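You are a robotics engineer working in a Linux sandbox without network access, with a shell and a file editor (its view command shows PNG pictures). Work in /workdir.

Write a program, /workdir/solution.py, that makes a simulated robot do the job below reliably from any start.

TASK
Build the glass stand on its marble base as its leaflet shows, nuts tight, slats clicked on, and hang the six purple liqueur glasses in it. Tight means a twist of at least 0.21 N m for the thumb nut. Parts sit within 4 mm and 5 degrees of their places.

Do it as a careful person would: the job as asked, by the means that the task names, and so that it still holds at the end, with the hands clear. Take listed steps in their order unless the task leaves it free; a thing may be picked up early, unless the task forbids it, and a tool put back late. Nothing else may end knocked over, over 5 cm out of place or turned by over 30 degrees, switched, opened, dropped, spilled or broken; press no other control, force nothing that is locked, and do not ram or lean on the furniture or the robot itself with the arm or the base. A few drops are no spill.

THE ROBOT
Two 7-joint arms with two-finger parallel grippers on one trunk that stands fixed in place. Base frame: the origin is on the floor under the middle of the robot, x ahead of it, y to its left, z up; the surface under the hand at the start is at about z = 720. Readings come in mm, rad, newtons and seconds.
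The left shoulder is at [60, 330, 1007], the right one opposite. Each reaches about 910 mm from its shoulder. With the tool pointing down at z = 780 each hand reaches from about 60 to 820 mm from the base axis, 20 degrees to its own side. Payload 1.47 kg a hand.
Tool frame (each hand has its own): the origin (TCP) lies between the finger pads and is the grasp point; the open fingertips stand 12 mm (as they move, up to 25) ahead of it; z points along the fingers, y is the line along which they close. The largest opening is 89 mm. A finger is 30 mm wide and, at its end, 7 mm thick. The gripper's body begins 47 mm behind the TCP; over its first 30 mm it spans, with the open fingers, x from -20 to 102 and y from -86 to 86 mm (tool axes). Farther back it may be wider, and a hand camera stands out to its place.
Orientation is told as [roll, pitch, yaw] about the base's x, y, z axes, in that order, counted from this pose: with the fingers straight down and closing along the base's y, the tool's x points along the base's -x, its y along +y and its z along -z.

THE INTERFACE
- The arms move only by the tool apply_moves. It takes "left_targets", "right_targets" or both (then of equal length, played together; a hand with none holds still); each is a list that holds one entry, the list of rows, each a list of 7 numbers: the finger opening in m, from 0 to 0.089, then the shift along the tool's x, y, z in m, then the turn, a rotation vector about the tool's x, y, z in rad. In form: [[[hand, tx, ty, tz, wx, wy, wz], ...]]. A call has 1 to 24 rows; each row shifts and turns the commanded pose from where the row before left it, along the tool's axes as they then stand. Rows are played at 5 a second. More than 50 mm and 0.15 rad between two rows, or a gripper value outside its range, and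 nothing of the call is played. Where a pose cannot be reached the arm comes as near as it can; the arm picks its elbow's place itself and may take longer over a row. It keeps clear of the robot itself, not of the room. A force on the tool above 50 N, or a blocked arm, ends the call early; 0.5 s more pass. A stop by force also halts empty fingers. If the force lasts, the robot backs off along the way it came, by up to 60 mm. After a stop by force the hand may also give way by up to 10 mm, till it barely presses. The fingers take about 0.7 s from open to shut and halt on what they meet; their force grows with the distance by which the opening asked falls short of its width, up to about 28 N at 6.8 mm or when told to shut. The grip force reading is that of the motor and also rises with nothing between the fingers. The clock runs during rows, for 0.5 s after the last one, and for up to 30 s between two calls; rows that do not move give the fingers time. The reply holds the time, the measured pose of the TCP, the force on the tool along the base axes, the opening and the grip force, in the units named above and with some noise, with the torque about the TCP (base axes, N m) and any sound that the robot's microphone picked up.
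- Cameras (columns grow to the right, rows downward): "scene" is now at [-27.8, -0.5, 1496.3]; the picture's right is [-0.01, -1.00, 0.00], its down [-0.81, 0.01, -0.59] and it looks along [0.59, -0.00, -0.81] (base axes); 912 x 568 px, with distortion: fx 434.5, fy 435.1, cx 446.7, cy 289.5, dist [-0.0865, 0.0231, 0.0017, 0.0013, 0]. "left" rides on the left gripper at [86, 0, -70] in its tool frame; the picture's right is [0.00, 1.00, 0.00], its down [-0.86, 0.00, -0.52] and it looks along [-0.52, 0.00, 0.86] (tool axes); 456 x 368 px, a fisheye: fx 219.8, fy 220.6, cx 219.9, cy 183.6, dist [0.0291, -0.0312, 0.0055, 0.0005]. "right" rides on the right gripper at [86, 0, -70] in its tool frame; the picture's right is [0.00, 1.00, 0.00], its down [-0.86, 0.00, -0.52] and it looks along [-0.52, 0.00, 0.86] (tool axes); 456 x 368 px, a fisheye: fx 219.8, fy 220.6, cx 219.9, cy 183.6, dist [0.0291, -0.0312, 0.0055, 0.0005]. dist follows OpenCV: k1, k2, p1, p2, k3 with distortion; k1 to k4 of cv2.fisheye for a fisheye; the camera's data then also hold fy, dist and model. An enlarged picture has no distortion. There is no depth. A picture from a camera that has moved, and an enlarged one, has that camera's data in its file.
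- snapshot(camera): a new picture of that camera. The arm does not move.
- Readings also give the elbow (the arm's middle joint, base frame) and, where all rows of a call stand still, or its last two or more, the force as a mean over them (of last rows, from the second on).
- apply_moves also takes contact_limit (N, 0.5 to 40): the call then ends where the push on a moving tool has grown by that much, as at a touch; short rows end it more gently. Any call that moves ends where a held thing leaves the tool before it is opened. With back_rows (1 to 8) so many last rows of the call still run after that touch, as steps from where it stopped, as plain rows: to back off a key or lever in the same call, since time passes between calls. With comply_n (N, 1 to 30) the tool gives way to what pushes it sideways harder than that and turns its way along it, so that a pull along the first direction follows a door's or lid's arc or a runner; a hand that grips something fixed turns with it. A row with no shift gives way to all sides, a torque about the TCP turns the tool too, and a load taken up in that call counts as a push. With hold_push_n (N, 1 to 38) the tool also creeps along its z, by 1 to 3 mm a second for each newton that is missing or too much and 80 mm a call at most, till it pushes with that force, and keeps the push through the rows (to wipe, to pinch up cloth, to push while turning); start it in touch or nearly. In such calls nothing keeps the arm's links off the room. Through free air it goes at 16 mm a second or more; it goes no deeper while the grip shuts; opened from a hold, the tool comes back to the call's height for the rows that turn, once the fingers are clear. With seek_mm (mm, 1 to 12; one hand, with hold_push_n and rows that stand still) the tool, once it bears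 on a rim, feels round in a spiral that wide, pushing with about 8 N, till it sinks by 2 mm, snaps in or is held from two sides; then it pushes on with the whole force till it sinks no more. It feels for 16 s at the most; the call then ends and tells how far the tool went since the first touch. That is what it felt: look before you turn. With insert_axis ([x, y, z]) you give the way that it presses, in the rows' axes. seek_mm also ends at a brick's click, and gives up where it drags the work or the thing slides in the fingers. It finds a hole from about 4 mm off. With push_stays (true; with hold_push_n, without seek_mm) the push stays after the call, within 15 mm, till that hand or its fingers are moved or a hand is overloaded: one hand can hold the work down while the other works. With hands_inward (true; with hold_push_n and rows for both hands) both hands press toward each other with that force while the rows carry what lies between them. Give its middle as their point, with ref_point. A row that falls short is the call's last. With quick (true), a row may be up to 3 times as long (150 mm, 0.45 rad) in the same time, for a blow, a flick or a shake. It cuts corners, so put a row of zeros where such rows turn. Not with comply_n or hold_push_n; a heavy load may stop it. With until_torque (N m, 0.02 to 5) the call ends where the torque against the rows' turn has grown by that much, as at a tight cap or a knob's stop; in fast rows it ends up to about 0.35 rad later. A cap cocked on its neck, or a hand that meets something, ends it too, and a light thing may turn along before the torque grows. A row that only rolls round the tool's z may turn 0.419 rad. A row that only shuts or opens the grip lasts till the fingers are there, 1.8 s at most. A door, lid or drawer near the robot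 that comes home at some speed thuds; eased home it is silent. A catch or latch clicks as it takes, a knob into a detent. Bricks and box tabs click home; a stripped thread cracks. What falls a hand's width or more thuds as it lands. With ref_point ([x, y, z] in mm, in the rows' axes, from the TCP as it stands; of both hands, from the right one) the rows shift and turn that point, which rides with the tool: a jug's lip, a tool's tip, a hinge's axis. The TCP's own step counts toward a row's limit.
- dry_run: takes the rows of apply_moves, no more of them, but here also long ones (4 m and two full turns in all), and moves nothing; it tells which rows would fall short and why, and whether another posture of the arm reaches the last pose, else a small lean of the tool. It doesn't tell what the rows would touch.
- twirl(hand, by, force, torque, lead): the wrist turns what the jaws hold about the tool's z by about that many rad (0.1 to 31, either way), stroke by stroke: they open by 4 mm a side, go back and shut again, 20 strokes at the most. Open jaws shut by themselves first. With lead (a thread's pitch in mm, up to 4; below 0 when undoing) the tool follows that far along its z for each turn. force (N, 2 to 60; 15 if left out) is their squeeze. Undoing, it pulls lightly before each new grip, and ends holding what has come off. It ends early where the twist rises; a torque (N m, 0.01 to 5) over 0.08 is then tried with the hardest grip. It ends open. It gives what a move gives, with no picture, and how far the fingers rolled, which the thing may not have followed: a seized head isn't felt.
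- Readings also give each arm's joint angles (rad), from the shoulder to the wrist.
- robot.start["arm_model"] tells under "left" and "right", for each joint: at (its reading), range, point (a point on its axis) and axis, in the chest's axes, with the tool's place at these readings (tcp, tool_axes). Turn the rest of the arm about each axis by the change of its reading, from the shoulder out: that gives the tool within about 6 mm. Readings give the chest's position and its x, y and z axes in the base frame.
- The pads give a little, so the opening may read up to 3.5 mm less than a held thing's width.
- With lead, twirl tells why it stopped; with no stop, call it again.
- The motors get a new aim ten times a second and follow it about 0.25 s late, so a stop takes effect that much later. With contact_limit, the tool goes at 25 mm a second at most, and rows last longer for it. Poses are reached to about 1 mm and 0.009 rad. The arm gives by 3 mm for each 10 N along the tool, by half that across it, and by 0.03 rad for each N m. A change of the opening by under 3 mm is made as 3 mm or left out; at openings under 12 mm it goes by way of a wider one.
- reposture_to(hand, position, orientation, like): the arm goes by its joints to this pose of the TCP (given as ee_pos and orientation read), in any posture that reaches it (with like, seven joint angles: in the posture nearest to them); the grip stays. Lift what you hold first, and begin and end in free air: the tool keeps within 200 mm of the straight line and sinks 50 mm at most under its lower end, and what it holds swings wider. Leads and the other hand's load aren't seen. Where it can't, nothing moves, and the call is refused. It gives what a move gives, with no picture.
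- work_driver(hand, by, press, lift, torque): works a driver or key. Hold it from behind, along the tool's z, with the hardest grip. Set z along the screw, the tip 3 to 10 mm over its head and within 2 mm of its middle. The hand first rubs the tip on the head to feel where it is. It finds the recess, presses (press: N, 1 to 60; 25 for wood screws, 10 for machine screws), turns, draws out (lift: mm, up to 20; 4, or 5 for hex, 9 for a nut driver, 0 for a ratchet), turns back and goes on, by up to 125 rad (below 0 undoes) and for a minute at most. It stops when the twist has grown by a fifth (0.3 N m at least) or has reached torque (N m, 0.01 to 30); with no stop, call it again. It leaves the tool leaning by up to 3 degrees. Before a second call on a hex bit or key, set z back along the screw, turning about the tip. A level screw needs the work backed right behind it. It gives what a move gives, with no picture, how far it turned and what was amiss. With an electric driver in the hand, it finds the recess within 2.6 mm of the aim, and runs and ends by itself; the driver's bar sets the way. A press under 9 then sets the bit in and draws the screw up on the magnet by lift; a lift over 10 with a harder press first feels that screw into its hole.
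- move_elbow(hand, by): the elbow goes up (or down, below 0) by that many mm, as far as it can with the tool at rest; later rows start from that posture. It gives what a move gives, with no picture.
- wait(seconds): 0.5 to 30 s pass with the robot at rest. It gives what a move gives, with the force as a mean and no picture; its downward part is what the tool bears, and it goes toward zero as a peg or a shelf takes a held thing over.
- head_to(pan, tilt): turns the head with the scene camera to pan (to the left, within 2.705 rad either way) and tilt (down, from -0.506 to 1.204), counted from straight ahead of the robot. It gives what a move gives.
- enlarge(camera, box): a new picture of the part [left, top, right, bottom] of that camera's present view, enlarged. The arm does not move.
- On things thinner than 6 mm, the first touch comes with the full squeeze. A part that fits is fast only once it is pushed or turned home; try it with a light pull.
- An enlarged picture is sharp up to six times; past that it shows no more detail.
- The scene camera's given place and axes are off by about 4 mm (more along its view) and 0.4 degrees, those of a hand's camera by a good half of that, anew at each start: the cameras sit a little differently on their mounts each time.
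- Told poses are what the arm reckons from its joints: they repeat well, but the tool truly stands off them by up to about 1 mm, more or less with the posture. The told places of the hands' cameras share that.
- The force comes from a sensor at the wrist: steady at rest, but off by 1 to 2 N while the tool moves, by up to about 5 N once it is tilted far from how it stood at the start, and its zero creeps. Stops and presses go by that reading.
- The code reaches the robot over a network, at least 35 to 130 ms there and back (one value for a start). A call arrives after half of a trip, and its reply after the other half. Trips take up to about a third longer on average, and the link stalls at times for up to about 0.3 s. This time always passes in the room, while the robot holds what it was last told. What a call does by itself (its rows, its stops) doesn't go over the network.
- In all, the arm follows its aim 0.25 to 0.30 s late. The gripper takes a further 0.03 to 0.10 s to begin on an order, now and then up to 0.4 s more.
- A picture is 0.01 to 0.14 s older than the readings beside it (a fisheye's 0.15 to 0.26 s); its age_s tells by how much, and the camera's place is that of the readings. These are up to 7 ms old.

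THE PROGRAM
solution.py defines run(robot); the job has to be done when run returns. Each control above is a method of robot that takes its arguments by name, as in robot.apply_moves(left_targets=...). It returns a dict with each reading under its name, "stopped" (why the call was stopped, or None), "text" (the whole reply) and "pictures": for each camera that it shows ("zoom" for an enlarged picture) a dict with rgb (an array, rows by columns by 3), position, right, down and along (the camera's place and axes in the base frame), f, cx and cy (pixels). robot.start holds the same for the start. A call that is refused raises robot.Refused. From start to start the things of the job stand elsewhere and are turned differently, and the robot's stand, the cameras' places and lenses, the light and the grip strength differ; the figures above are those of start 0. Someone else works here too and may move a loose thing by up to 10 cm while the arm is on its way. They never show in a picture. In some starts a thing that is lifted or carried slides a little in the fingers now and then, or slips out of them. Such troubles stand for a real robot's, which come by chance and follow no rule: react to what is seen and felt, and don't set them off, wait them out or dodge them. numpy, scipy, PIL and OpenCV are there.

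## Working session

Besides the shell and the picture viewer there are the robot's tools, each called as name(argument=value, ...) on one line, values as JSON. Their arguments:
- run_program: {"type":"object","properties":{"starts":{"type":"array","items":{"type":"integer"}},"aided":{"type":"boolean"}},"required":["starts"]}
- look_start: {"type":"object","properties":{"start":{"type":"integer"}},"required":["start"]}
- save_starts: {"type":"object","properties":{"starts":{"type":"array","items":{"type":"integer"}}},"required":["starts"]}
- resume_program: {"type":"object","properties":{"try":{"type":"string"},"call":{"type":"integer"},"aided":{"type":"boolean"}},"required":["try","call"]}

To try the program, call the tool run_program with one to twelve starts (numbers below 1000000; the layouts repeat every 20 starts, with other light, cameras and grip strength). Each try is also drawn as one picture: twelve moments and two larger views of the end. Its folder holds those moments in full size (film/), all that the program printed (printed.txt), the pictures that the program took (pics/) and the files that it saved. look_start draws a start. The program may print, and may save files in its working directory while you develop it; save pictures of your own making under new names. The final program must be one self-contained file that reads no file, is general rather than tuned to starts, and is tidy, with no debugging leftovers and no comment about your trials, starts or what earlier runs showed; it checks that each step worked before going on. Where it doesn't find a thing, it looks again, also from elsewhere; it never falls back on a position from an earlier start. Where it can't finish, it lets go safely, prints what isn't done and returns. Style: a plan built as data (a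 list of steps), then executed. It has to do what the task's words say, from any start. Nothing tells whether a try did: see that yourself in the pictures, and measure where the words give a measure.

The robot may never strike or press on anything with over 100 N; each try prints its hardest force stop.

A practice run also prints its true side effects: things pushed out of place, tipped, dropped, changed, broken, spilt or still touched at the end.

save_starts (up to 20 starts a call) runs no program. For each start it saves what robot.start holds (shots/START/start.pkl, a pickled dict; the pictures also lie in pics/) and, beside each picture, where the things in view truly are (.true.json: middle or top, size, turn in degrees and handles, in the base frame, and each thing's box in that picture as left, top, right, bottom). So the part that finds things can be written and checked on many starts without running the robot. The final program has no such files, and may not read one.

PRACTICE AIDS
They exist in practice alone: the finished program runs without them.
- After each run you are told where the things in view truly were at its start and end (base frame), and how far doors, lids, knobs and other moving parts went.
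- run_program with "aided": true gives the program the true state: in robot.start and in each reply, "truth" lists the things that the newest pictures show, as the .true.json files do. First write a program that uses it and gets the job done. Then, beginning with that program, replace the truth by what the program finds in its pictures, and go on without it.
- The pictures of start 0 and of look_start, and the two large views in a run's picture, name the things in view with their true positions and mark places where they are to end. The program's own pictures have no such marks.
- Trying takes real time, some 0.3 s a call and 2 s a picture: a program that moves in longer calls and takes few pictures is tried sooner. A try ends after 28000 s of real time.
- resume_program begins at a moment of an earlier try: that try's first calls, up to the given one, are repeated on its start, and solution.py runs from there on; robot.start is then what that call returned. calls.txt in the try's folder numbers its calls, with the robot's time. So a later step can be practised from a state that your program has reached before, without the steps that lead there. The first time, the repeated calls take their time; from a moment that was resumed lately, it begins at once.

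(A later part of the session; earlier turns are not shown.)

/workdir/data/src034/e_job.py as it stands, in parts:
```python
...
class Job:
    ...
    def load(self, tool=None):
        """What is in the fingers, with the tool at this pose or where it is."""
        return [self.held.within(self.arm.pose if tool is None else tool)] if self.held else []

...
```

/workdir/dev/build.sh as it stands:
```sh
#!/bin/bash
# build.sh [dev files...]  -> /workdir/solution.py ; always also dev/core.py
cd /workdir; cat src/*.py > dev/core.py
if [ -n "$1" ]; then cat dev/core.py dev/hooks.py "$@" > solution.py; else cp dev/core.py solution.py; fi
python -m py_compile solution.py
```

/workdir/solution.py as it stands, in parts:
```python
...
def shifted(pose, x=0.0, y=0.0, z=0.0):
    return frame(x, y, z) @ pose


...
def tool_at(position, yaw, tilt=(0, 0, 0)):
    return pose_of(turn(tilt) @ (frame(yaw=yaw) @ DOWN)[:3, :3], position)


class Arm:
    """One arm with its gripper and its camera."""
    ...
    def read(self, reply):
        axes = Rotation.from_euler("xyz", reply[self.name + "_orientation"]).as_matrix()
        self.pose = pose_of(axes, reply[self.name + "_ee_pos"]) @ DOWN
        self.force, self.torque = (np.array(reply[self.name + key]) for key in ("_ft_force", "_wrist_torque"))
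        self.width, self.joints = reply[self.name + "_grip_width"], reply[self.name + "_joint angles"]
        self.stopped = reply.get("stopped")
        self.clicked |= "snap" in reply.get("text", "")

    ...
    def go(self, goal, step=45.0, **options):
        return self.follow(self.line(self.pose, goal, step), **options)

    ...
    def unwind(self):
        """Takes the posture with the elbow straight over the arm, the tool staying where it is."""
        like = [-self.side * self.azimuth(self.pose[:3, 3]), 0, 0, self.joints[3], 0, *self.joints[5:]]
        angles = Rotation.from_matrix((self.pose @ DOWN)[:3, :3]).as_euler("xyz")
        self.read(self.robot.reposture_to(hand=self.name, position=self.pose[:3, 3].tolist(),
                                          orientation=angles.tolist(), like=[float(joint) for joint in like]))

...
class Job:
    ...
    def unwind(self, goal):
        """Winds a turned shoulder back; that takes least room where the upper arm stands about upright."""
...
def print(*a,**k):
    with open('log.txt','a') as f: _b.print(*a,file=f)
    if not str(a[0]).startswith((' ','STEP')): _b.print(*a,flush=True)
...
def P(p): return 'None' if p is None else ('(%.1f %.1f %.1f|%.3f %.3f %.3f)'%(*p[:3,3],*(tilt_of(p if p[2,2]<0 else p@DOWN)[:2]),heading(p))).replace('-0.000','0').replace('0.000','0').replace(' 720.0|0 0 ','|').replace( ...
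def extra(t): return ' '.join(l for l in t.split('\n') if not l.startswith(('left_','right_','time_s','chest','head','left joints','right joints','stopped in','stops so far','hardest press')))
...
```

```bash
cd /workdir; sed -n 361,700p src/e_job.py
```

```text
                    gaps = [(swept[cells(part.cloud)].min(), part) for part in bench.loose]
                    cost = length + sum(60 * (space < 12) + 15 * ramp(space, 25, 10) for space, _ in gaps)
                    cost += (swept[~bench.bare] < 5).sum()
                    options.append((cost, shift, swept, [part for space, part in gaps if space < 12]))
            if not options:
                break
            _, shift, swept, blockers = min(options, key=lambda option: option[0])
            if blockers:
                self.set_aside(blockers[0], swept < 60)
            else:
                self.drag(shift)
        if not all(self.builders(step, bench.stand) for step in PLAN if step.way):
            raise Trouble("the base is still too far away")

    def drag(self, shift):
        bench, room = self.bench, self.bench.room_meter()
        socket = Part(POST, bench.stand @ frame(-POST_X, 0, SLAB_TOP + 4 + fingertip(32)))
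        options = [(arm, pose @ DOWN) for arm, pose in product(self.arms, alike(socket)) if arm.reaches(pose @ DOWN)]
        arm, tool = min(options, key=lambda option: strain(*option) - 0.5 * min(
            room(shifted(option[1], *(share * shift + [0, 0, 30])), 44)[0] for share in (0, 0.5, 1)).clip(None, 20))
        self.use(arm)
        self.fly(tool)
        arm.grip(44)
        before = bench.stand
        if not bench.locate(arm.look(around(tool[:3, 3], 150))) or apart(before, bench.stand) > 4:
            raise Trouble("the base is not where it was")
        self.feel_to(bench.stand @ inverse(before) @ tool)
        arm.grip(22)
        if abs(arm.width - 32) < 3:
            self.move(shifted(arm.pose, *shift), 4)
        arm.grip(44)
        guess = frame(*(arm.pose[:3, 3] - tool[:3, 3]) * [1, 1, 0]) @ bench.stand
        self.rise()
        if not bench.locate(arm.look(around(guess[:3, 3], 170)), [guess]):
            raise Trouble("the base did not follow")

    def fetch(self, step):
        """Picks up a part for the step, first righting it, and clearing its way and whatever hems it in."""
        bench, kind = self.bench, step.part.kind
        for _ in range(12):
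            arms = self.builders(step, bench.stand)
            if not arms:
                self.bring_near(step)
                continue
            parts = [part for part in bench.loose if part.kind.upright is kind]
            if not parts:
                self.search(kind)
                continue
            lane = [solid for offset in (step.hover, (0, 0, 0))
                    for solid in kind.shape.solids_at(bench.stand @ shifted(step.part.pose, *offset))]
            blockers = [part for part in bench.loose if gap(part.cloud, lane) < 8]

            def cost(part):
                grasps = bench.grasps(part, arms, True)
                sideways = abs(carry(inverse(bench.stand), part.pose[:3, 3])[1])
                doubt = ramp(part.quality / part.kind.sure, 1.3, 1)
                return ((grasps[0].cost if grasps else 60) + sideways / 15 + 20 * doubt + 15 * (part.kind is not kind)
                        - 100 * (part in blockers))

            part = min(parts, key=cost)
            blockers = [other for other in blockers if other is not part]
            if blockers:
                self.set_aside(blockers[0], False)
            elif part.kind.righted:
                if self.take(part, self.arms, True):
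                    self.held = part.kind.righted.within(self.held.pose)
                    self.put_down(False, arms)
            elif self.take(part, arms, True):
                return
        raise Trouble(f"no {kind.name} could be picked up")

    def regain(self, step):
        """Takes hold of a part that has dropped onto the step's place. True if it needs only pressing home."""
        bench, part = self.bench, self.lodged(step.part)
        if not part:
            return False
        bench.loose = [other for other in bench.loose if not same(other, part)] + [part]
        grasps = bench.grasps(part, self.builders(step, bench.stand), True)
        if not grasps or grasps[0].room < LEAST_ROOM:
            return False
        sunk = lean(part.pose) < 0.08 and distance(part.pose, bench.stand @ step.part.pose) < step.touch + 4
        if not self.grasp(grasps[0]) or not (sunk or self.lift(12)):
            raise Trouble(f"the dropped {part.kind.name} is not to be had")
        self.chances = 2
        return sunk

    def mount(self, step):
        """Brings a part to its place, presses it home and makes sure that it stays."""
        bench, kind = self.bench, step.part.kind
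        if self.held and not self.chances:
            self.put_down()
        if self.held or kind not in bench.dropped or not self.regain(step):
            if not self.held:
                self.fetch(step)
                self.chances = 2
            self.chances -= 1
            self.deliver(step)
        self.press(step)
        bench.built.append(step.part)
        self.let_go(step)
        if kind is GLASS:
            self.centre_glass(step)
        if kind is not NUT and not self.in_place(step.part):
            bench.built.remove(step.part)
            bench.dropped.add(kind)
            raise Trouble(f"the {kind.name} is not in its place")

    def deliver(self, step):
        """Carries the held part over, measures its place and puts it there."""
        bench, arm = self.bench, self.arm

        def awkward(pose):
            hand = pose @ inverse(self.held.pose)
            askew = 20 * abs(hand[0, 1]) * (step.part.kind is GLASS)
            return askew + 50 * (not arm.reaches(bench.stand @ hand)) + strain(arm, bench.stand @ hand)

        turned = min(alike(step.part), key=awkward)

        def tool(offset=(0, 0, 0)):
            return bench.stand @ shifted(turned, *offset) @ inverse(self.held.pose)

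        self.fly(tool(step.hover))
        self.check_hold(arm.look(self.load()[0].cloud))
        view = arm.look(around(tool()[:3, 3], 90, TABLE, CRUISE - 20))
        if not bench.locate(view.past(self.load())):
            raise Trouble("the stand is not where it was")
        self.feel_to(arm.leaned(tool(step.hover)), 3)
        self.aim(step, tool(step.hover))
        self.seat(step, tool)

    def let_go(self, step):
        self.release(step.play)
        self.move(self.arm.leaned(shifted(self.arm.pose, z=45)), 10)

    def centre_glass(self, step):
        """If the glass has settled beside its place, takes it by the foot again and slides it there."""
        seen, place = self.measure(step.part), self.bench.stand @ step.part.pose
        miss = seen.pose[:2, 3] - place[:2, 3]
        if seen.quality > GLASS.sure and 2.2 < np.linalg.norm(miss) < 12:
            foot = carry(seen.pose, (0, 0, GLASS_HEIGHT + fingertip(36)))
            tool = tool_at(foot, heading(self.arm.pose))
            self.arm.settle(shifted(tool, z=8))
            self.move(shifted(tool, z=-7), 1, contact_limit=2)
            self.arm.grip(self.held_width - PLAY)
            self.move(shifted(self.arm.pose, *-miss, 2), 2, contact_limit=4)
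            self.let_go(step)

    def aim(self, step, hover):
        """Measures the step's guides and the held part with the same camera, so that its errors cancel."""
        bench, arm, views = self.bench, self.arm, []
        marks, place = carry(bench.stand, joined(step.guides[0]).cloud), step.part.within(bench.stand)
        marks = marks[np.linalg.norm(marks - place.pose[:3, 3] * [1, 1, 0] - [0, 0, marks[:, 2].max()], axis=1)
                      < place.kind.radius + 35]
        for offset in step.glances:
            self.move(self.aloft(hover @ frame(*offset), self.load(hover)[0].cloud[:, 2].min()), 20)
            views.append(arm.look(marks).past(self.load()))
        if views:
            self.move(hover, 20)
        view = arm.look(np.r_[marks, self.load()[0].cloud])
        self.check_hold(view)
        views = views or [view.past(self.load())]
        for guides, search in zip(step.guides, (5, 1.5)):
            others = [part for part in bench.standing(guides) if guides[0].kind is not STUD]
            clear = [view.past(others, 0.5) for view in views]
            turning = 0.0 if place.kind is NUT else 0.01
            result = fit(joined(guides), bench.stand, clear, (search, search, 0.4, 0, 0, turning), search)
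            if result.quality > 0.4:
                bench.stand = frame(*result.pose[:2, 3], TABLE, heading(result.pose))
            elif guides is step.guides[0]:
                raise Trouble("its place is not to be made out")

    def seat(self, step, tool):
        """Takes the held part along the way and lowers it into place; where it does not go, backs out again."""
        arm, way = self.arm, [tool(offset) for offset in step.way]

        def height():
            return arm.pose[2, 3] - tool()[2, 3] - step.touch

        def stuck():
            self.check_grip()
            if 2.5 < height() < 9:
                self.check_hold(arm.look(self.load()[0].cloud))
            return height() > 2.5 and not arm.clicked

        arm.settle(way[0])
        arrived = all(self.move(pose, 5, contact_limit=3) for pose in way[1:])
        if arrived:
            arm.settle(way[-1])
            self.move(tool((0, 0, -3)), 3, contact_limit=4)
            if step.pushes and stuck():
                arm.stay(8, hold_push_n=step.pushes[0], seek_mm=3)
        if not arrived or stuck():
            for pose in way[::-1] if arrived else way[:1]:
                self.move(pose, 5)
            raise Trouble("it does not go in")

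    def press(self, step):
        """Presses the part home. A slat that was not heard to click is tried with a light pull."""
        for force in step.pushes:
            if not self.arm.clicked:
                self.arm.stay(6, hold_push_n=force)
        if step.part.kind is SLAT and not self.arm.clicked and self.lift(10):
            self.move(shifted(self.arm.pose, z=10), 5)
            raise Trouble("it has not clicked on")

    def in_place(self, part):
        seen, place = self.measure(part), self.bench.stand @ part.pose
        top = (0, 0, part.kind.height)
        return (seen.quality > 0.8 * part.kind.sure and lean(seen.pose) < 0.07
                and np.linalg.norm(carry(seen.pose, top) - carry(place, top)) < 3.5)

    def tighten(self, step):
        """Spins the nut down its stud, stroke by stroke, and then turns it on till the wrist feels the twist."""
        nut = self.bench.stand @ step.part.pose
        centre = nut[:3, 3] + [0, 0, 9 + fingertip(28)]
        if self.arm.stretch(tool_at(centre, 0)) > REACH:
            self.use(min(self.arms, key=lambda arm: arm.stretch(tool_at(centre, 0))))
        arm = self.arm
        if apart(arm.pose, nut) > 15:
            self.fly_over(centre, 1.0)
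        arm.grip(35)
        self.feel_to(tool_at(centre, heading(arm.pose)))

        def stroke_left():
            return arm.wrist(arm.pose) - 0.4 if arm.side > 0 else 5.8 - arm.wrist(arm.pose)

        def new_grip():
            arm.grip(35)
            arm.roll(stroke_left() - 5.4, 0.4)
            arm.settle(tool_at(centre, heading(arm.pose)), 0.8)
            unloaded = arm.torque[2]
            arm.grip(28 - PLAY)
            if abs(arm.width - 28.4) > 2:
                raise Trouble("the nut is not between the fingers")
            return unloaded

        most, feeling = 0.0, 0
        try:
            unloaded = new_grip()
            for _ in range(120):
                if stroke_left() < 0.2:
                    unloaded = new_grip()
                if feeling:
                    arm.roll(0.04, 0.05, THREAD_PITCH)
                    twist = arm.torque[2] - unloaded
                    most, feeling = max(most, twist), feeling - (twist < 0.08)
                    if most > TWIST_AIM or most > max(TWIST_LEAST, twist + 0.1):
                        break
                elif not arm.roll(stroke_left(), 0.2, THREAD_PITCH, until_torque=0.12):
                    feeling = 15
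        finally:
            arm.grip(35)
            self.move(arm.leaned(shifted(arm.pose, z=35)), 10)
        if most < TWIST_LEAST or not self.in_place(step.part):
            raise Trouble("the nut has not come down tight")

    def inspect(self, step):
        """Looks once more at every glass, and hangs up again any that has gone."""
        for step in PLAN:
            if step.way and step.part.kind is GLASS:
                self.fly(tool_at((self.bench.stand @ step.part.pose)[:3, 3], heading(self.arm.pose)))
                if step.part in self.bench.built and not self.in_place(step.part):
                    self.bench.built.remove(step.part)
                if step.part not in self.bench.built:
                    self.perform(step)

    def finish(self, step=None):
        """Puts down what is still held and takes the hands clear of the work."""
        if self.held:
            self.put_down()
        self.park()


# ------------------------------------------------------------------------------------------- the plan

def make_plan():
    beam = Part(BEAM, frame(z=POST_TOP))
    posts = {end: Part(POST, frame(x, 0, SLAB_TOP)) for end, x in (("far", POST_X), ("near", -POST_X))}
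    slats = [Part(SLAT, frame(x, 0, BEAM_TOP)) for x in TENON_X]
    steps = [Step("check the hand cameras", Job.calibrate), Step("find the kit", Job.prepare),
             Step("bring the base within reach", Job.bring_near)]
    for end, post in posts.items():
        steps.append(Step(f"stand the {end} post in its socket", Job.mount, post, [[FOUNDATION]],
                          hover=(0, 0, 45), way=[(0, 0, 24)], pushes=(12,)))
    steps.append(Step("lay the beam on the studs", Job.mount, beam, [list(posts.values())], hover=(0, 0, 45),
                      way=[(0, 0, 35)], pushes=(10,), glances=[(-90, 45, 0), (30, 45, 0)]))
    for end, post in posts.items():
        nut = Part(NUT, shifted(post.pose, z=BEAM_TOP - SLAB_TOP))
        steps.append(Step(f"set the {end} nut on its stud", Job.mount, nut, [[beam], [Part(STUD, post.pose)]],
                          hover=(0, 0, 32), way=[(0, 0, 17)], touch=7.6, pushes=(4,)))
        steps.append(Step(f"tighten the {end} nut", Job.tighten, nut))
    for number, slat in enumerate(slats, 1):
        steps.append(Step(f"click on slat {number}", Job.mount, slat, [[beam]],
                          hover=(0, 0, 26), way=[(0, 0, 18)], touch=1.3, pushes=(12, 20, 29, 38)))
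    for (name, side), (number, x) in product((("right", -1), ("left", 1)), enumerate(GLASS_X)):
        entry = (0, 46 * side, 12)
        steps.append(Step(f"hang glass {number + 1} on the {name}", Job.mount,
                          Part(GLASS, frame(x, GLASS_Y * side, GLASS_Z)), [slats[number:number + 2]],
                          hover=entry, way=[entry, (0, 0, 12)], touch=7.5, play=4.5))
    return steps + [Step("check the glasses", Job.inspect), Step("take the hands clear", Job.finish)]


PLAN = make_plan()


def run(robot):
    job = Job(robot)
    for index, step in enumerate(PLAN):
        try:
            job.perform(step)
        except Trouble:
            print("Not done: " + "; ".join(step.name for step in PLAN[index:-1]) + ".")
            try:
                job.finish()
            except (Trouble, robot.Refused) as trouble:
                print(f"While stopping: {trouble}.")
            return
    print("The stand is built and the six glasses hang in it.")
```

```bash
cd /workdir; ls runs | tail -3; grep -n -i -E "refus|keeps its posture|did not get there" runs/034_start185/log.txt | cut -c1-420 | head -20; cat dev/hooks.py | head -120
```

```text
034_start184
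034_start185
034_start186
104:      #237 REFUSED reposture_to it found no way there; nothing moved [0.6989910861089645, 0.0, 0.0, 1.552, 0.0, 1.58, -2.016] [458.5, -4.6, 1065.7]
105:The arm keeps its posture.
112:      #243 REFUSED reposture_to it found no way there; nothing moved [0.6964314671873639, 0.0, 0.0, 1.524, 0.0, 2.131, -0.942] [413.1, 35.1, 989.0]
113:The arm keeps its posture.
116:   put down the arm did not get there (412.0 36.6 989.2|0.570 .008 0.901)
117:Trying to stand the near post in its socket: the arm did not get there.
119:      #253 REFUSED reposture_to it found no way there; nothing moved [0.6985731748324412, 0.0, 0.0, 1.491, 0.0, 1.972, -1.752] [458.6, -4.4, 1066.0]
120:The arm keeps its posture.
127:      #259 REFUSED reposture_to it found no way there; nothing moved [0.6957348800714007, 0.0, 0.0, 1.517, 0.0, 2.162, -0.927] [413.6, 35.1, 990.6]
128:The arm keeps its posture.
131:   put down the arm did not get there (413.0 38.3 991.2|0.583 -.001 0.916)
132:Trying to stand the near post in its socket: the arm did not get there.
140:      #272 REFUSED reposture_to it found no way there; nothing moved [0.6941775928446768, 0.0, 0.0, 1.52, 0.0, 2.122, -0.949] [414.0, 35.7, 989.9]
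141:The arm keeps its posture.
144:   put down the arm did not get there (413.6 36.6 990.8|0.578 .001 0.904)
145:Trying to stand the near post in its socket: the arm did not get there.

# ---- dev hooks
import time as _time, os as _os, sys as _sys, pickle as _pickle, traceback as _tb
from PIL import Image as _Image
np.set_printoptions(precision=2,suppress=True,linewidth=170)
import builtins as _b
def print(*a,**k):
    with open('log.txt','a') as f: _b.print(*a,file=f)
    if not str(a[0]).startswith((' ','STEP')): _b.print(*a,flush=True)
_N=[0]; _T0=_time.time()
def dbg(tag,view,items=()):
    im=view.rgb.copy()
    for shape,pose in items:
        if pose is None: continue
        pts=match_edges(view,shape,pose,3)[0]
        for u in view.project(carry(pose,pts)): cv2.circle(im,tuple(np.round(u*16).astype(int)),8,(0,255,0),-1,cv2.LINE_AA,4)
    _N[0]+=1; cv2.putText(im,'%d %s'%(_N[0],tag),(4,26),0,0.45,(255,255,0),1,cv2.LINE_AA)
    _Image.fromarray(im).save('d%03d_%s.jpg'%(_N[0],tag.split()[0]),quality=85); return _N[0]
def P(p): return 'None' if p is None else ('(%.1f %.1f %.1f|%.3f %.3f %.3f)'%(*p[:3,3],*(tilt_of(p if p[2,2]<0 else p@DOWN)[:2]),heading(p))).replace('-0.000','0').replace('0.000','0').replace(' 720.0|0 0 ','|').replace(' 0.0',' .0').replace('-0.0','-.0')
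def extra(t): return ' '.join(l for l in t.split('\n') if not l.startswith(('left_','right_','time_s','chest','head','left joints','right joints','stopped in','stops so far','hardest press')))
class Counted:
    def __init__(s,r,n=0): s.r=r; s.n=n; s.start=r.start; s.Refused=r.Refused; s.t=0
    def __getattr__(s,k):
        if k.startswith('__') or k=='r': raise AttributeError(k)
        f=getattr(s.r,k)
        def call(**a):
            s.n+=1
            try: r=f(**a)
            except s.Refused as e: print("      #%d REFUSED"%s.n,k,str(e)[:300],a.get("like"),a.get("position")); raise
            s.t=r.get("time_s",s.t)
            h=a.get('hand') or ('left' if 'left_targets' in a else 'right' if 'right_targets' in a else None)
            if h and (r.get('stopped') or extra(r['text']).strip() or 'hold_push_n' in a or k!='apply_moves'):
                print('      #%d %s'%(s.n,k.replace('apply_moves','')),' '.join('%s=%s'%(x[:4],y) for x,y in a.items() if 'targets' not in x and x not in('hand','like','position','orientation')),r[h+'_ee_pos'],'F',r[h+'_ft_force'],'w',r[h+'_grip_width'],'|',(r.get('stopped') or '').replace('the force on the tool changed by as much as was asked','TOUCH').split('; the commanded')[0].replace('stopped in ','')[:90],'|',extra(r['text'])[:160])
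            return r
        return call
def _ids():
    d={'kind:'+k.name:k for k in KINDS+FALLEN+(BASE,STUD)}; d['found']=FOUNDATION
    for st in PLAN:
        if st.part is not None and not any(v is st.part for v in d.values()): d['part:'+st.name]=st.part
    for n in ('Job','Arm','Camera','Bench','Part'): d['class:'+n]=globals()[n]
    return d
def save_state(job,name):
    ids={id(v):k for k,v in _ids().items()}; ids[id(job.robot)]='robot'
    for c in [job.scene]+[a.camera for a in job.arms]: c.lens={k:v for k,v in c.lens.items() if k!='rgb'}
    class K(_pickle.Pickler):
        def persistent_id(s,o): return ids.get(id(o))
    with open(name,'wb') as f: K(f).dump((job.robot.n,job))
def load_state(robot,name):
    ids=_ids(); ids['robot']=robot
    class U(_pickle.Unpickler):
        def persistent_load(s,k): return ids[k]
    robot.n,job=U(open(name,'rb')).load(); return job
_fit=fit; _last={}
def fit(shape,pose,views,*a,**k):
    r=_fit(shape,pose,views,*a,**k); r.args=(shape,views); _last['fit']=r; return r
_best=best_fit
def best_fit(*a):
    r=_best(*a); _last['fit']=r; return r
def _wrap(cls,name,after,before=None):
    f=getattr(cls,name)
    def g(self,*a,**k):
        pre=before(self,*a) if before else None
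        try: r=f(self,*a,**k)
        except Trouble as e: after(self,a,e,pre); raise
        after(self,a,r,pre); return r
    setattr(cls,name,g)
def _lastdbg(tag):
    r=_last['fit']
    if not hasattr(r,'args'): return 'no fit'
    return 'q%.2f d%s'%(r.quality,[dbg(tag+' q%.2f'%r.quality,v,[(r.args[0],r.pose)]) for v in r.args[1]])
_wrap(Bench,'locate',lambda s,a,r,pre:print('   locate',r,P(pre),'->',P(s.stand),_lastdbg('locate')),lambda s,*a:s.stand)
_wrap(Bench,'update',lambda s,a,r,pre:print('   update d%d'%dbg('update',a[0],[(p.kind.shape,p.pose) for p in s.loose]),' '.join('%s(%.0f,%.0f)%d%s'%(''.join(w[0] for w in p.kind.name.split())+'^'*int(p.pose[2,3]>TABLE+12),*p.pose[:2,3],100*p.quality,'' if p in pre else '*') for p in sorted(s.loose,key=lambda p:p.kind.name))),lambda s,*a:list(s.loose))
_wrap(Job,'check_hold',lambda s,a,r,pre:s.held and print('   hold',r or '',P(pre),'->',P(s.held.pose),'q%.2f d%d'%(s.held.quality,dbg('hold',a[0],[(s.held.kind.shape,s.arm.pose@s.held.pose)]))),lambda s,*a:s.held.pose)
_wrap(Job,'aim',lambda s,a,r,pre:print('   aim',r or '',P(pre),'->',P(s.bench.stand),_lastdbg('aim')),lambda s,*a:s.bench.stand)
_wrap(Job,'measure',lambda s,a,r,pre:print('   measure',P(s.bench.stand@a[0].pose),'->',P(r.pose),_lastdbg('measure')))
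_wrap(Job,'grasp',lambda s,a,r,pre:print('   grasped',r,'w',s.arm.width),lambda s,g:print('   grasp',g.arm.name,g.part.kind.name,P(g.part.pose),'tool',P(g.tool),'room %.1f play %d wrist %.2f'%(g.room,g.play,g.arm.wrist(g.tool))))
_wrap(Job,'seat',lambda s,a,r,pre:print('   seated',r or '',P(s.arm.pose),'home',P(a[1]())))
_wrap(Job,'set_aside',lambda s,a,r,pre:None,lambda s,p,*a:print('   SET ASIDE',p.kind.name,P(p.pose)))
_wrap(Job,'put_down',lambda s,a,r,pre:print('   put down',r or '',P(s.arm.pose)))
_wrap(Job,'search',lambda s,a,r,pre:None,lambda s,k:print('   SEARCH',k.name))
_wrap(Job,'lodged',lambda s,a,r,pre:print('   LODGED',r and round(getattr(r,'quality',0),2),P(inverse(s.bench.stand@a[0].pose)@_last['fit'].pose),_lastdbg('lodged')))
_wrap(Job,'lift',lambda s,a,r,pre:print('   lifted',r,pre,'%.2f'%(s.tare-s.arm.force[2])),lambda s,*a:s.held.kind.name)
_wrap(Job,'drag',lambda s,a,r,pre:None,lambda s,k:print('   DRAG',k))
_wrap(Arm,'calibrate',lambda s,a,r,pre:print('   cal',_lastdbg('cal'),s.camera.correction[:3,3],turn_between(np.eye(4),s.camera.correction)*1000))
_wrap(Arm,'unwind',lambda s,a,r,pre:print('   UNWIND',s.pose[:3,3].round(),pre,'->',np.array(s.joints)),lambda s:np.array(s.joints))
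_wrap(Arm,'roll',lambda s,a,r,pre:a[1]<.1 and print('      twist',s.torque[2],s.force))
for _st in PLAN: _st.action=getattr(Job,_st.action.__name__)
def _before(job,step):
    i=PLAN.index(step); print('STEP %d %s  call %d t %.0f real %.0f'%(i,step.name,job.robot.n,job.robot.t,_time.time()-_T0),flush=True)
    print('   joints',job.arm.name,np.array(job.arm.joints)); save_state(job,'ck%02d.pkl'%i)
_wrap(Job,'perform',lambda s,a,r,pre:None,_before)
_outline=outline
def outline(v,k,g):
    r=_outline(v,k,g)
    if _sys._getframe(1).f_code.co_name=='grasp': print('   close',P(g),'->',P(r.pose),'q%.2f d%d'%(r.quality,dbg('close',v,[(k.shape,r.pose)])))
    return r
_run=run
RESUME=None; UNTIL=None
def run(robot):
    robot=Counted(robot)
    if RESUME:
        job=load_state(robot,'/workdir/runs/%s/ck%02d.pkl'%RESUME)
        for step in PLAN[RESUME[1]:UNTIL]: job.perform(step)
    elif UNTIL:
        job=Job(robot)
        for step in PLAN[:UNTIL]: job.perform(step)
    else: _run(robot)
    print('END call %d t %.0f real %.0f'%(robot.n,robot.t,_time.time()-_T0))
```

```bash
cd /workdir; cat dev/drop3.py dev/cfg.py; cat dev/ed.py; cat dev/lg.sh dev/lf.sh
```

```text
# drops each part once at a random point of its carry; the job's own code has to recover
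UNTIL=14
_J=[None]; _PLANNED=[]; _DONE=set(); _RNG=[None]
CHANCE=dict(post=1,beam=1,nut=1,slat=1)
PHASES=(('rise','fly','hover'),(.5,.35,.15))
_fetch=Job.fetch
def _f(job,step):
    _J[0]=job; _fetch(job,step)
    if _RNG[0] is None: _RNG[0]=np.random.default_rng(int(job.robot.start['pictures']['scene']['rgb'].sum()))
    if step.name not in _DONE and step.part.kind is not GLASS:
        _DONE.add(step.name); ph=_RNG[0].choice(PHASES[0],p=PHASES[1])
        if _RNG[0].uniform()<CHANCE.get(step.part.kind.name,0): _PLANNED[:]=[ph,_RNG[0].uniform(.4 if ph=='rise' else 0,1)]
Job.fetch=_f
_follow=Arm.follow
def _fo(arm,poses,**o):
    job=_J[0]
    if _PLANNED and job.held and arm is job.arm:
        names=[f.name for f in _tb.extract_stack()]
        phase='rise' if 'rise' in names else 'fly' if 'fly' in names else 'hover' if 'aim' in names else None
        if phase==_PLANNED[0] and 'fetch' not in names:
            k=int(len(poses)*_PLANNED[1]); rows=arm.rows((poses+poses[-1:])[:k+2]); _PLANNED.clear()
            for r in rows[k:]: r[0]=(job.held_width+3)/1000
            if len(rows)>24: arm.read(arm.robot.apply_moves(**{arm.name+'_targets':[rows[:-12]]})); rows=rows[-12:]
            arm.read(arm.robot.apply_moves(**{arm.name+'_targets':[rows]}))
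            p=job.load()[0].pose
            print('DROP',job.held.kind.name,phase,'at',p[:3,3].round(),'stand',carry(inverse(job.bench.stand),p[:3,3]).round())
            _follow(arm,[arm.pose]); return False
    return _follow(arm,poses,**o)
Arm.follow=_fo
_run2=run
def run(robot):
    try: _run2(robot)
    except Trouble as e: print('FAILED',e)
CHANCE=dict(post=.4,beam=.5,nut=.7,slat=.4); PHASES=(('rise','fly','hover'),(.6,.1,.3)); UNTIL=22
class Ed:
    def __init__(s,p): s.p='/workdir/src/'+p; s.s=open(s.p).read()
    def rep(s,a,b):
        assert s.s.count(a)==1,(s.s.count(a),a); s.s=s.s.replace(a,b); s.save(); return s
    def between(s,a,b,new):
        i=s.s.index(a); j=s.s.index(b,i+1) if b else len(s.s); s.s=s.s[:i]+new+s.s[j:]; s.save(); return s
    def save(s): open(s.p,'w').write(s.s)
A,B,C,D,E=[Ed(f) for f in ('a_geometry.py','b_vision.py','c_arm.py','d_bench.py','e_job.py')]
#!/bin/bash
# lg.sh run fromstep tostep [egrep -v pattern]
awk -v a=$2 -v b=$3 '/^STEP/{n=$2} n>=a&&n<=b' /workdir/runs/$1/log.txt | grep -v "apply_moves.*|  | stops so far" | egrep -v "${4:-^   update|grasped True}" | sed 's/stopped in //; s/the force on the tool changed.*now l[a-z ]*/TOUCH/; s/ 720.0 | 0.000 0.000//g; s/apply_moves //; s/stops so far.*//' | cut -c1-${W:-200}
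#!/bin/bash
# lf.sh run fromstep tostep : compact log, updates reduced to fallen/raised finds of the step's kind
awk -v a=$2 -v b=$3 '/^STEP/{n=$2} n>=a&&n<=b' /workdir/runs/$1/log.txt | python -c "
import sys,re
pat=sys.argv[1]; last=None
for l in sys.stdin:
    if l.startswith('   update'):
        w=l.split(); k=[x for x in w[2:] if re.match(pat,x)]
        key=[re.sub(r'\d\d\d?\*?$','',x) for x in k]
        if key!=last: print('   upd',w[1],*k)
        last=key
    elif not l.startswith(('   locate True','   joints','   grasped True','   lifted True','      twist')) and 'reposture' not in l and 'UNWIND' not in l: print(l.rstrip().replace(' 720.0','')[:${W:-170}])
" "${4:-.}"
```

```bash
cd /workdir; sed -n 70,118p runs/034_start185/log.txt | grep -v "^   update" | cut -c1-230; grep -E "^ *2(2[5-9]|3[0-9]|4[0-5])\b" runs/034_start185/calls.txt | cut -c1-200; ls dev
```

```text
   SET ASIDE glass (590.7 116.2|0)
   grasp left glass (590.4 116.2|0) tool (590.4 116.2 843.2|0 0 0.524) room 42.8 play 9 wrist 0.91
   close (590.4 116.2|0) -> (590.8 116.6|0) q0.78 d41
   grasped True w 35.1
   hold  (-0.3 0.4 123.4|0.002 0 -.004) -> (-0.1 -0.2 123.5|0.002 -.001 -.004) q0.81 d42
   lifted True glass 0.40
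   hold  (-0.1 -0.2 123.5|0.002 -.001 -.004) -> (0.0 -0.5 123.6|0.002 -.002 -.003) q0.73 d44
      #185  cont=2.5 [719.7, 260.2, 843.7] F [0.1, 0.2, 0.0] w 35.1 | row 8 (left hand): TOUCH | 
   put down  (720.4 260.7 888.6|0.002 .005 0.784)
   grasp left lying post (556.6 131.5 722.5|0.034 -.006 1.386) tool (560.8 153.8 759.1|-0.457 .085 1.386) room 14.0 play 9 wrist 1.72
   close (556.6 131.5 722.5|0.034 -.006 1.386) -> (556.0 128.3 722.8|-.069 .013 1.386) q0.74 d47
   grasped True w 24.0
   hold  (3.9 -0.2 42.8|0 -0.504 .002) -> (4.1 -0.1 39.6|0 -0.501 .001) q0.78 d48
   lifted True lying post 0.40
   hold  (72.7 -.0 63.7|-.002 1.070 .001) -> (72.7 -0.4 63.8|0.002 1.069 -.002) q0.70 d50
      #214  cont=5.0 [570.3, 190.8, 844.8] F [0.0, 0.2, 0.5] w 24.0 | row 12 (left hand): TOUCH | 
   put down something is in the way (570.3 190.8 844.8|-1.065 .006 -1.574)
Trying to stand the near post in its socket: something is in the way.
   locate True (524.6 -15.9|-.092) -> (524.8 -16.2|-.092) q0.97 d[51]
   locate True (524.8 -16.2|-.092) -> (524.5 -16.4|-.093) q0.97 d[52]
   hold  (72.7 -0.4 63.8|0.002 1.069 -.002) -> (76.1 -0.3 61.4|0.001 1.136 -.001) q0.73 d57
      #229  cont=5.0 [350.1, 58.0, 845.8] F [0.5, -0.3, 0.3] w 24.0 | row 12 (left hand): TOUCH | 
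   put down something is in the way (350.1 58.0 845.8|1.133 .001 1.570)
Trying to stand the near post in its socket: something is in the way.
   locate True (524.5 -16.4|-.093) -> (524.5 -16.5|-.093) q0.97 d[58]
      #237 REFUSED reposture_to it found no way there; nothing moved [0.6989910861089645, 0.0, 0.0, 1.552, 0.0, 1.58, -2.016] [458.5, -4.6, 1065.7]
The arm keeps its posture.
   locate True (524.5 -16.5|-.093) -> (523.7 -16.2|-.091) q0.98 d[59]
      #241   [414.2, 34.4, 987.8] F [0.2, -0.3, -0.5] w 24.0 |  | left hand out of reach, approached as far as the arm can: row 8 (row 8: joint 1 at its end (1 is at the shoulder); short by 9.0 mm and 0.122 rad)
      #242   [413.1, 35.1, 989.0] F [0.3, -0.3, -0.9] w 24.0 |  | left hand out of reach, approached as far as the arm can: row 1 (row 1: joint 1 at its end (1 is at the shoulder); short by 16.0 mm and 0.122 rad)
      #243 REFUSED reposture_to it found no way there; nothing moved [0.6964314671873639, 0.0, 0.0, 1.524, 0.0, 2.131, -0.942] [413.1, 35.1, 989.0]
The arm keeps its posture.
      #244   [412.3, 36.2, 989.2] F [0.1, 0.1, -1.0] w 24.0 |  | left hand out of reach, approached as far as the arm can: row 1 (row 1: joint 1 at its end (1 is at the shoulder); short by 9.0 mm and 0.122 rad)
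      #245   [412.0, 36.6, 989.2] F [0.0, -0.2, -0.4] w 24.0 |  | left hand out of reach, approached as far as the arm can: row 1 (row 1: joint 1 at its end (1 is at the shoulder); short by 9.0 mm and 0.122 rad)
   put down the arm did not get there (412.0 36.6 989.2|0.570 .008 0.901)
Trying to stand the near post in its socket: the arm did not get there.
   locate True (523.7 -16.2|-.091) -> (523.7 -16.1|-.091) q0.97 d[63]
225 635.2 s apply_moves
226 635.4 s enlarge
227 639.8 s apply_moves
228 640.0 s enlarge
229 647.7 s apply_moves
230 650.0 s apply_moves
231 653.5 s apply_moves
232 653.6 s enlarge
233 654.0 s enlarge
234 654.1 s enlarge
235 658.5 s apply_moves
236 660.5 s apply_moves
237 661.8 s apply_moves
238 662.6 s apply_moves
239 662.8 s enlarge
240 695.1 s apply_moves
241 696.0 s apply_moves
242 697.0 s apply_moves
243 697.9 s apply_moves
244 699.0 s apply_moves
245 702.6 s apply_moves
__pycache__
build.sh
cal18.pkl
cam.py
cfg.py
ck
col.py
core.py
drop.py
drop2.py
drop3.py
e1.py
e2.py
e3.py
e4.py
e5.py
e7.py
ed.py
ex.py
hooks.py
layouts.pkl
ld.py
lf.sh
lg.sh
m0.py
m1.py
m2.py
meas.py
mlog.py
mo.py
mont.py
none.py
off.py
p.py
st.py
t1.py
t10.py
t11.py
t12.py
t13.py
t14.py
t15.py
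t16.py
t17.py
t18.py
t19.py
t2.py
t20.py
t21.py
t22.py
t23.py
t24.py
t25.py
t26.py
t27.py
t28.py
t29.py
t3.py
t4.py
t5.py
t6.py
t7.py
t8.py
t9.py
topple.py
u6.py
vw.py
x1.pkl
x2.pkl
```

```bash
cd /workdir; cat > dev/u7.py <<'EOF'
def run(robot):
    robot.start.setdefault('pictures',{})
    arm=Arm.__new__(Arm); arm.robot=robot; arm.name='left'; arm.side=1; arm.clicked=False; arm.read(robot.start); arm.opening=15
    arm.shoulder=np.array([60,330,1007.]); arm.rest=tool_at((330, 480, 1030), 1.3)
    P_=lambda t:_b.print(t,P(arm.pose),np.array(arm.joints),flush=True)
    P_('start')
    r=robot.move_elbow(hand='left',by=100); arm.read(r); _b.print(extra(r['text']),r['left_elbow']); P_('elbow')
    def un():
        try: arm.unwind(); P_('unwound'); return True
        except robot.Refused as e: _b.print('refused',e); return False
    if un(): return
    for goal in (arm.rest, shifted(arm.rest,z=80), tool_at((450,330,1100),.7), tool_at((520,330,1100),.7)):
        arm.go(goal); P_('at')
        if un(): return
EOF
dev/build.sh dev/u7.py; grep -h -E "UNWIND" runs/03[1-4]*/log.txt | cut -c1-170 | shuf -n 12 --random-source=solution.py; grep -c REFUSED runs/03*/log.txt | grep -v ":0"
```

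```text
   UNWIND [ 497.   69. 1020.] [ 2.49 -0.91 -1.38  1.71 -0.89  1.63 -2.03] -> [ 0.04  0.12  0.52  1.77 -0.05  1.27 -2.6 ]
   UNWIND [ 317. -122. 1027.] [-0.34  0.93  1.51  1.72 -0.04  1.28 -1.51] -> [ 0.35  0.32  0.42  1.68  0.72  1.5  -2.03]
   UNWIND [ 560.  189. 1020.] [ 2.26 -0.78 -1.51  1.66 -0.78  1.55 -1.91] -> [-0.1   0.15  0.41  1.72 -0.07  1.28 -2.4 ]
   UNWIND [ 574. -251. 1019.] [ 2.13 -0.65 -1.59  1.68 -0.66  1.47 -1.98] -> [-0.14  0.14  0.33  1.73 -0.05  1.27 -2.41]
   UNWIND [ 580. -324. 1019.] [ 1.19  0.65 -1.56  1.69  0.67  1.46 -0.46] -> [ 0.36  0.15 -0.38  1.72  0.06  1.28 -0.04]
   UNWIND [ 348.  -37. 1024.] [-0.56 -0.23  1.36  1.91  0.23  1.29 -2.42] -> [ 0.71 -0.04  0.19  1.92  0.01  1.27 -2.24]
   UNWIND [ 474. -150. 1018.] [ 2.   -0.62 -1.28  1.96 -0.59  1.41 -2.31] -> [ 0.85 -0.1  -0.42  1.99 -0.03  1.24 -2.76]
   UNWIND [ 570.  424. 1023.] [ 2.   -0.62 -2.04  1.42 -0.07  1.6  -1.92] -> [-0.43  0.38  0.08  1.41  0.37  1.66 -2.23]
   UNWIND [ 364.  -20. 1019.] [ 2.48 -0.51 -1.36  1.92 -0.51  1.37 -2.04] -> [ 1.16 -0.05 -0.3   1.94 -0.01  1.25 -2.44]
   UNWIND [ 365.  -19. 1018.] [ 2.59 -0.79 -1.3   1.9  -0.76  1.52 -1.86] -> [ 1.13 -0.05 -0.28  1.95 -0.01  1.24 -2.43]
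   UNWIND [ 416. -147. 1032.] [ 1.47 -1.51 -1.13  2.72 -1.2   0.76  0.06] -> [ 1.02 -0.9  -0.73  2.82  0.09  0.32 -0.84]
   UNWIND [ 452.  408. 1019.] [ 1.62  0.65 -2.1   2.13  0.56  1.41  1.93] -> [-0.6  -0.28  0.36  2.16  0.1   1.24  2.33]
runs/031_start82/log.txt:1
runs/031_start95/log.txt:1
runs/032_start149/log.txt:1
runs/032_start151/log.txt:1
runs/033_start174/log.txt:1
runs/034_start175/log.txt:1
runs/034_start176/log.txt:1
runs/034_start185/log.txt:5
```

resume_program(try="034_start185", call=236)

```text
start 185: the program ran to its end; ended at 674 s after 8 calls; force stops 0; side effects: stems post0 is still touched; picture: runs/035_start185/film.png
truly, at the start (base frame, mm): 
truly, at the end (base frame, mm): 
start (458.5 -4.7 1065.2|-.002 -.002 .003) [ 2.71 -0.62 -1.58  1.55 -0.62  1.58 -2.02]
left hand out of reach, approached as far as the arm can: row 1 [174.1, 312.0, 1281.0]
elbow (457.9 -5.2 1065.9|0 0 .003) [ 2.87 -0.29 -2.    1.58 -0.27  1.45 -2.25]
refused it found no way there; nothing moved
at (329.8 480.4 1029.3|-.002 .005 1.300) [ 2.14  0.64 -2.76  2.38  0.23  1.37 -2.58]
refused it found no way there; nothing moved
at (329.6 479.9 1108.9|-.003 -.004 1.300) [ 2.12  0.61 -2.8   2.14  0.2   1.58 -2.57]
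refused it found no way there; nothing moved
at (449.6 330.3 1100.3|0.007 -.006 0.700) [ 2.32  0.4  -2.49  1.96  0.23  1.5  -2.67]
unwound (450.0 329.9 1100.8|0.006 -.007 0.698) [ 0.1  -0.3  -0.08  1.96 -0.03  1.47 -2.42]
```

```bash
cd /workdir; cat > /tmp/k.py <<'EOF'
import pickle,numpy as np,glob,re
from scipy.spatial.transform import Rotation as R
from scipy.optimize import least_squares
np.set_printoptions(precision=2,suppress=True,linewidth=170)
s=pickle.load(open(sorted(glob.glob('shots/*/start.pkl'))[0],'rb')); M=s['arm_model']
print({k:(v if k!='joints' else '') for k,v in M['left'].items()} if isinstance(M['left'],dict) else M['left'])
for side in M: print(side,[j['range'] for j in M[side]['joints']])
def fk(side,q):
    m=M[side]; p=np.array(m['tcp'],float); A=np.array(m['tool_axes'],float).T
    for j,a in list(zip(m['joints'],q))[::-1]:
        r=R.from_rotvec(np.array(j['axis'])*(a-j['at'])).as_matrix(); c=np.array(j['point']); p=c+r@(p-c); A=r@A
    return p+[0,0,1007],A
def ik(side,q,like):
    p,A=fk(side,q)
    f=lambda x:np.r_[fk(side,x)[0]-p,300*R.from_matrix(fk(side,x)[1]@A.T).as_rotvec(),0.1*(x-like)]
    return least_squares(f,like).x
def path(side,a,b):
    P=np.array([fk(side,a+(b-a)*t)[0] for t in np.linspace(0,1,21)]); Z=[np.arccos(fk(side,a+(b-a)*t)[1][:,2]@fk(side,a)[1][:,2]*.99999) for t in np.linspace(0,1,21)]
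    return np.linalg.norm(P-P[0],axis=1).max().round(),(P[0,2]-P[:,2].min()).round(),np.round(np.nanmax(Z),2)
for q in ([2.71,-0.62,-1.58,1.55,-0.62,1.58,-2.02],[2.87,-0.29,-2.,1.58,-0.27,1.45,-2.25],[2.14,0.64,-2.76,2.38,0.23,1.37,-2.58],[2.12,0.61,-2.8,2.14,0.2,1.58,-2.57],[2.32,0.4,-2.49,1.96,0.23,1.5,-2.67]):
    q=np.array(q); p=fk('left',q)[0]; like=np.r_[-np.arctan2(p[1]-330,p[0]-60),0,0,q[3],0,q[5:]]; b=ik('left',q,like); print(p,b,path('left',q,b))
out=[]
for f in glob.glob('runs/03[1-4]*/log.txt'):
    for l in open(f):
        if 'UNWIND' in l:
            v=[np.array(x.split(),float) for x in re.findall(r'\[([^\]]*)\]',l)]
            side=min(M,key=lambda s:np.linalg.norm(fk(s,v[1])[0]-v[0])); out.append(path(side,v[1],v[2]))
out=np.array(out); print(len(out),np.percentile(out,[50,90,97,100],axis=0))
EOF
python /tmp/k.py
```

```text
{'at': [0.50946, -0.08831, 0.01833, 1.92388, 0.0007, 1.3062, -2.61415], 'range': [[-3.05433, 3.05433], [-2.02458, 2.05949], [-3.05433, 3.05433], [-0.05236, 3.15905], [-3.05433, 3.05433], [-1.65806, 3.10669], [-3.05433, 3.05433]], 'point': [[60.0, 330.0, 0.0], [60.0, 330.0, 0.0], [37.4, 342.6, 291.9], [82.6, 316.3, 296.5], [385.7, 139.6, 281.7], [385.7, 139.6, 281.7], [451.4, 101.4, 184.7]], 'axis': [[0.0, 0.0, -1.0], [0.4877, 0.873, 0.0], [0.0771, -0.0431, -0.9961], [0.5036, 0.8639, 0.0016], [-0.834, 0.4857, 0.2616], [0.5035, 0.864, 0.001], [-0.0005, -0.0009, 1.0]], 'slides': [False, False, False, False, False, False, False], 'tcp': [451.5, 101.5, 34.9], 'tool_axes': [[-1.0, 0.0001, -0.0005], [0.0001, 1.0, 0.0009], [0.0005, 0.0009, -1.0]]}Traceback (most recent call last):
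  File "/tmp/k.py", line 7, in <module>
    for side in M: print(side,[j['range'] for j in M[side]['joints']])
                                                   ~~~~~~~^^^^^^^^^^
KeyError: 'joints'
```

```bash
cd /workdir; sed -i "/^print({k/d; /^for side in M: print/d; s/for j,a in list(zip(m\['joints'\],q))\[::-1\]:/for j,a in list(zip([dict(axis=x,at=y,point=z) for x,y,z in zip(m['axis'],m['at'],m['point'])],q))[::-1]:/" /tmp/k.py; python /tmp/k.py
```

```text
[ 459.87   -3.18 1065.57] [ 0.67  0.14  0.02  1.59 -0.    1.41 -2.44] (np.float64(160.0), np.float64(0.0), np.float64(0.28))
[ 457.39   -3.   1064.52] [ 0.69  0.14  0.01  1.59 -0.01  1.42 -2.44] (np.float64(96.0), np.float64(0.0), np.float64(0.19))
[ 331.61  478.59 1030.53] [-0.55 -0.59  0.04  2.39  0.02  1.34 -2.37] (np.float64(180.0), np.float64(175.0), np.float64(0.61))
[ 329.92  480.73 1109.41] [-0.56 -0.56  0.03  2.15  0.02  1.55 -2.37] (np.float64(181.0), np.float64(180.0), np.float64(0.58))
[ 449.24  331.66 1100.45] [-0.03 -0.3   0.03  1.97 -0.    1.47 -2.45] (np.float64(126.0), np.float64(126.0), np.float64(0.34))
110 [[104.5    1.      nan]
 [210.5  114.9     nan]
 [274.85 157.03    nan]
 [526.   287.      nan]]/tmp/k.py:16: RuntimeWarning: invalid value encountered in arccos
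  P=np.array([fk(side,a+(b-a)*t)[0] for t in np.linspace(0,1,21)]); Z=[np.arccos(fk(side,a+(b-a)*t)[1][:,2]@fk(side,a)[1][:,2]*.99999) for t in np.linspace(0,1,21)]
/tmp/k.py:17: RuntimeWarning: All-NaN axis encountered
  return np.linalg.norm(P-P[0],axis=1).max().round(),(P[0,2]-P[:,2].min()).round(),np.round(np.nanmax(Z),2)
```

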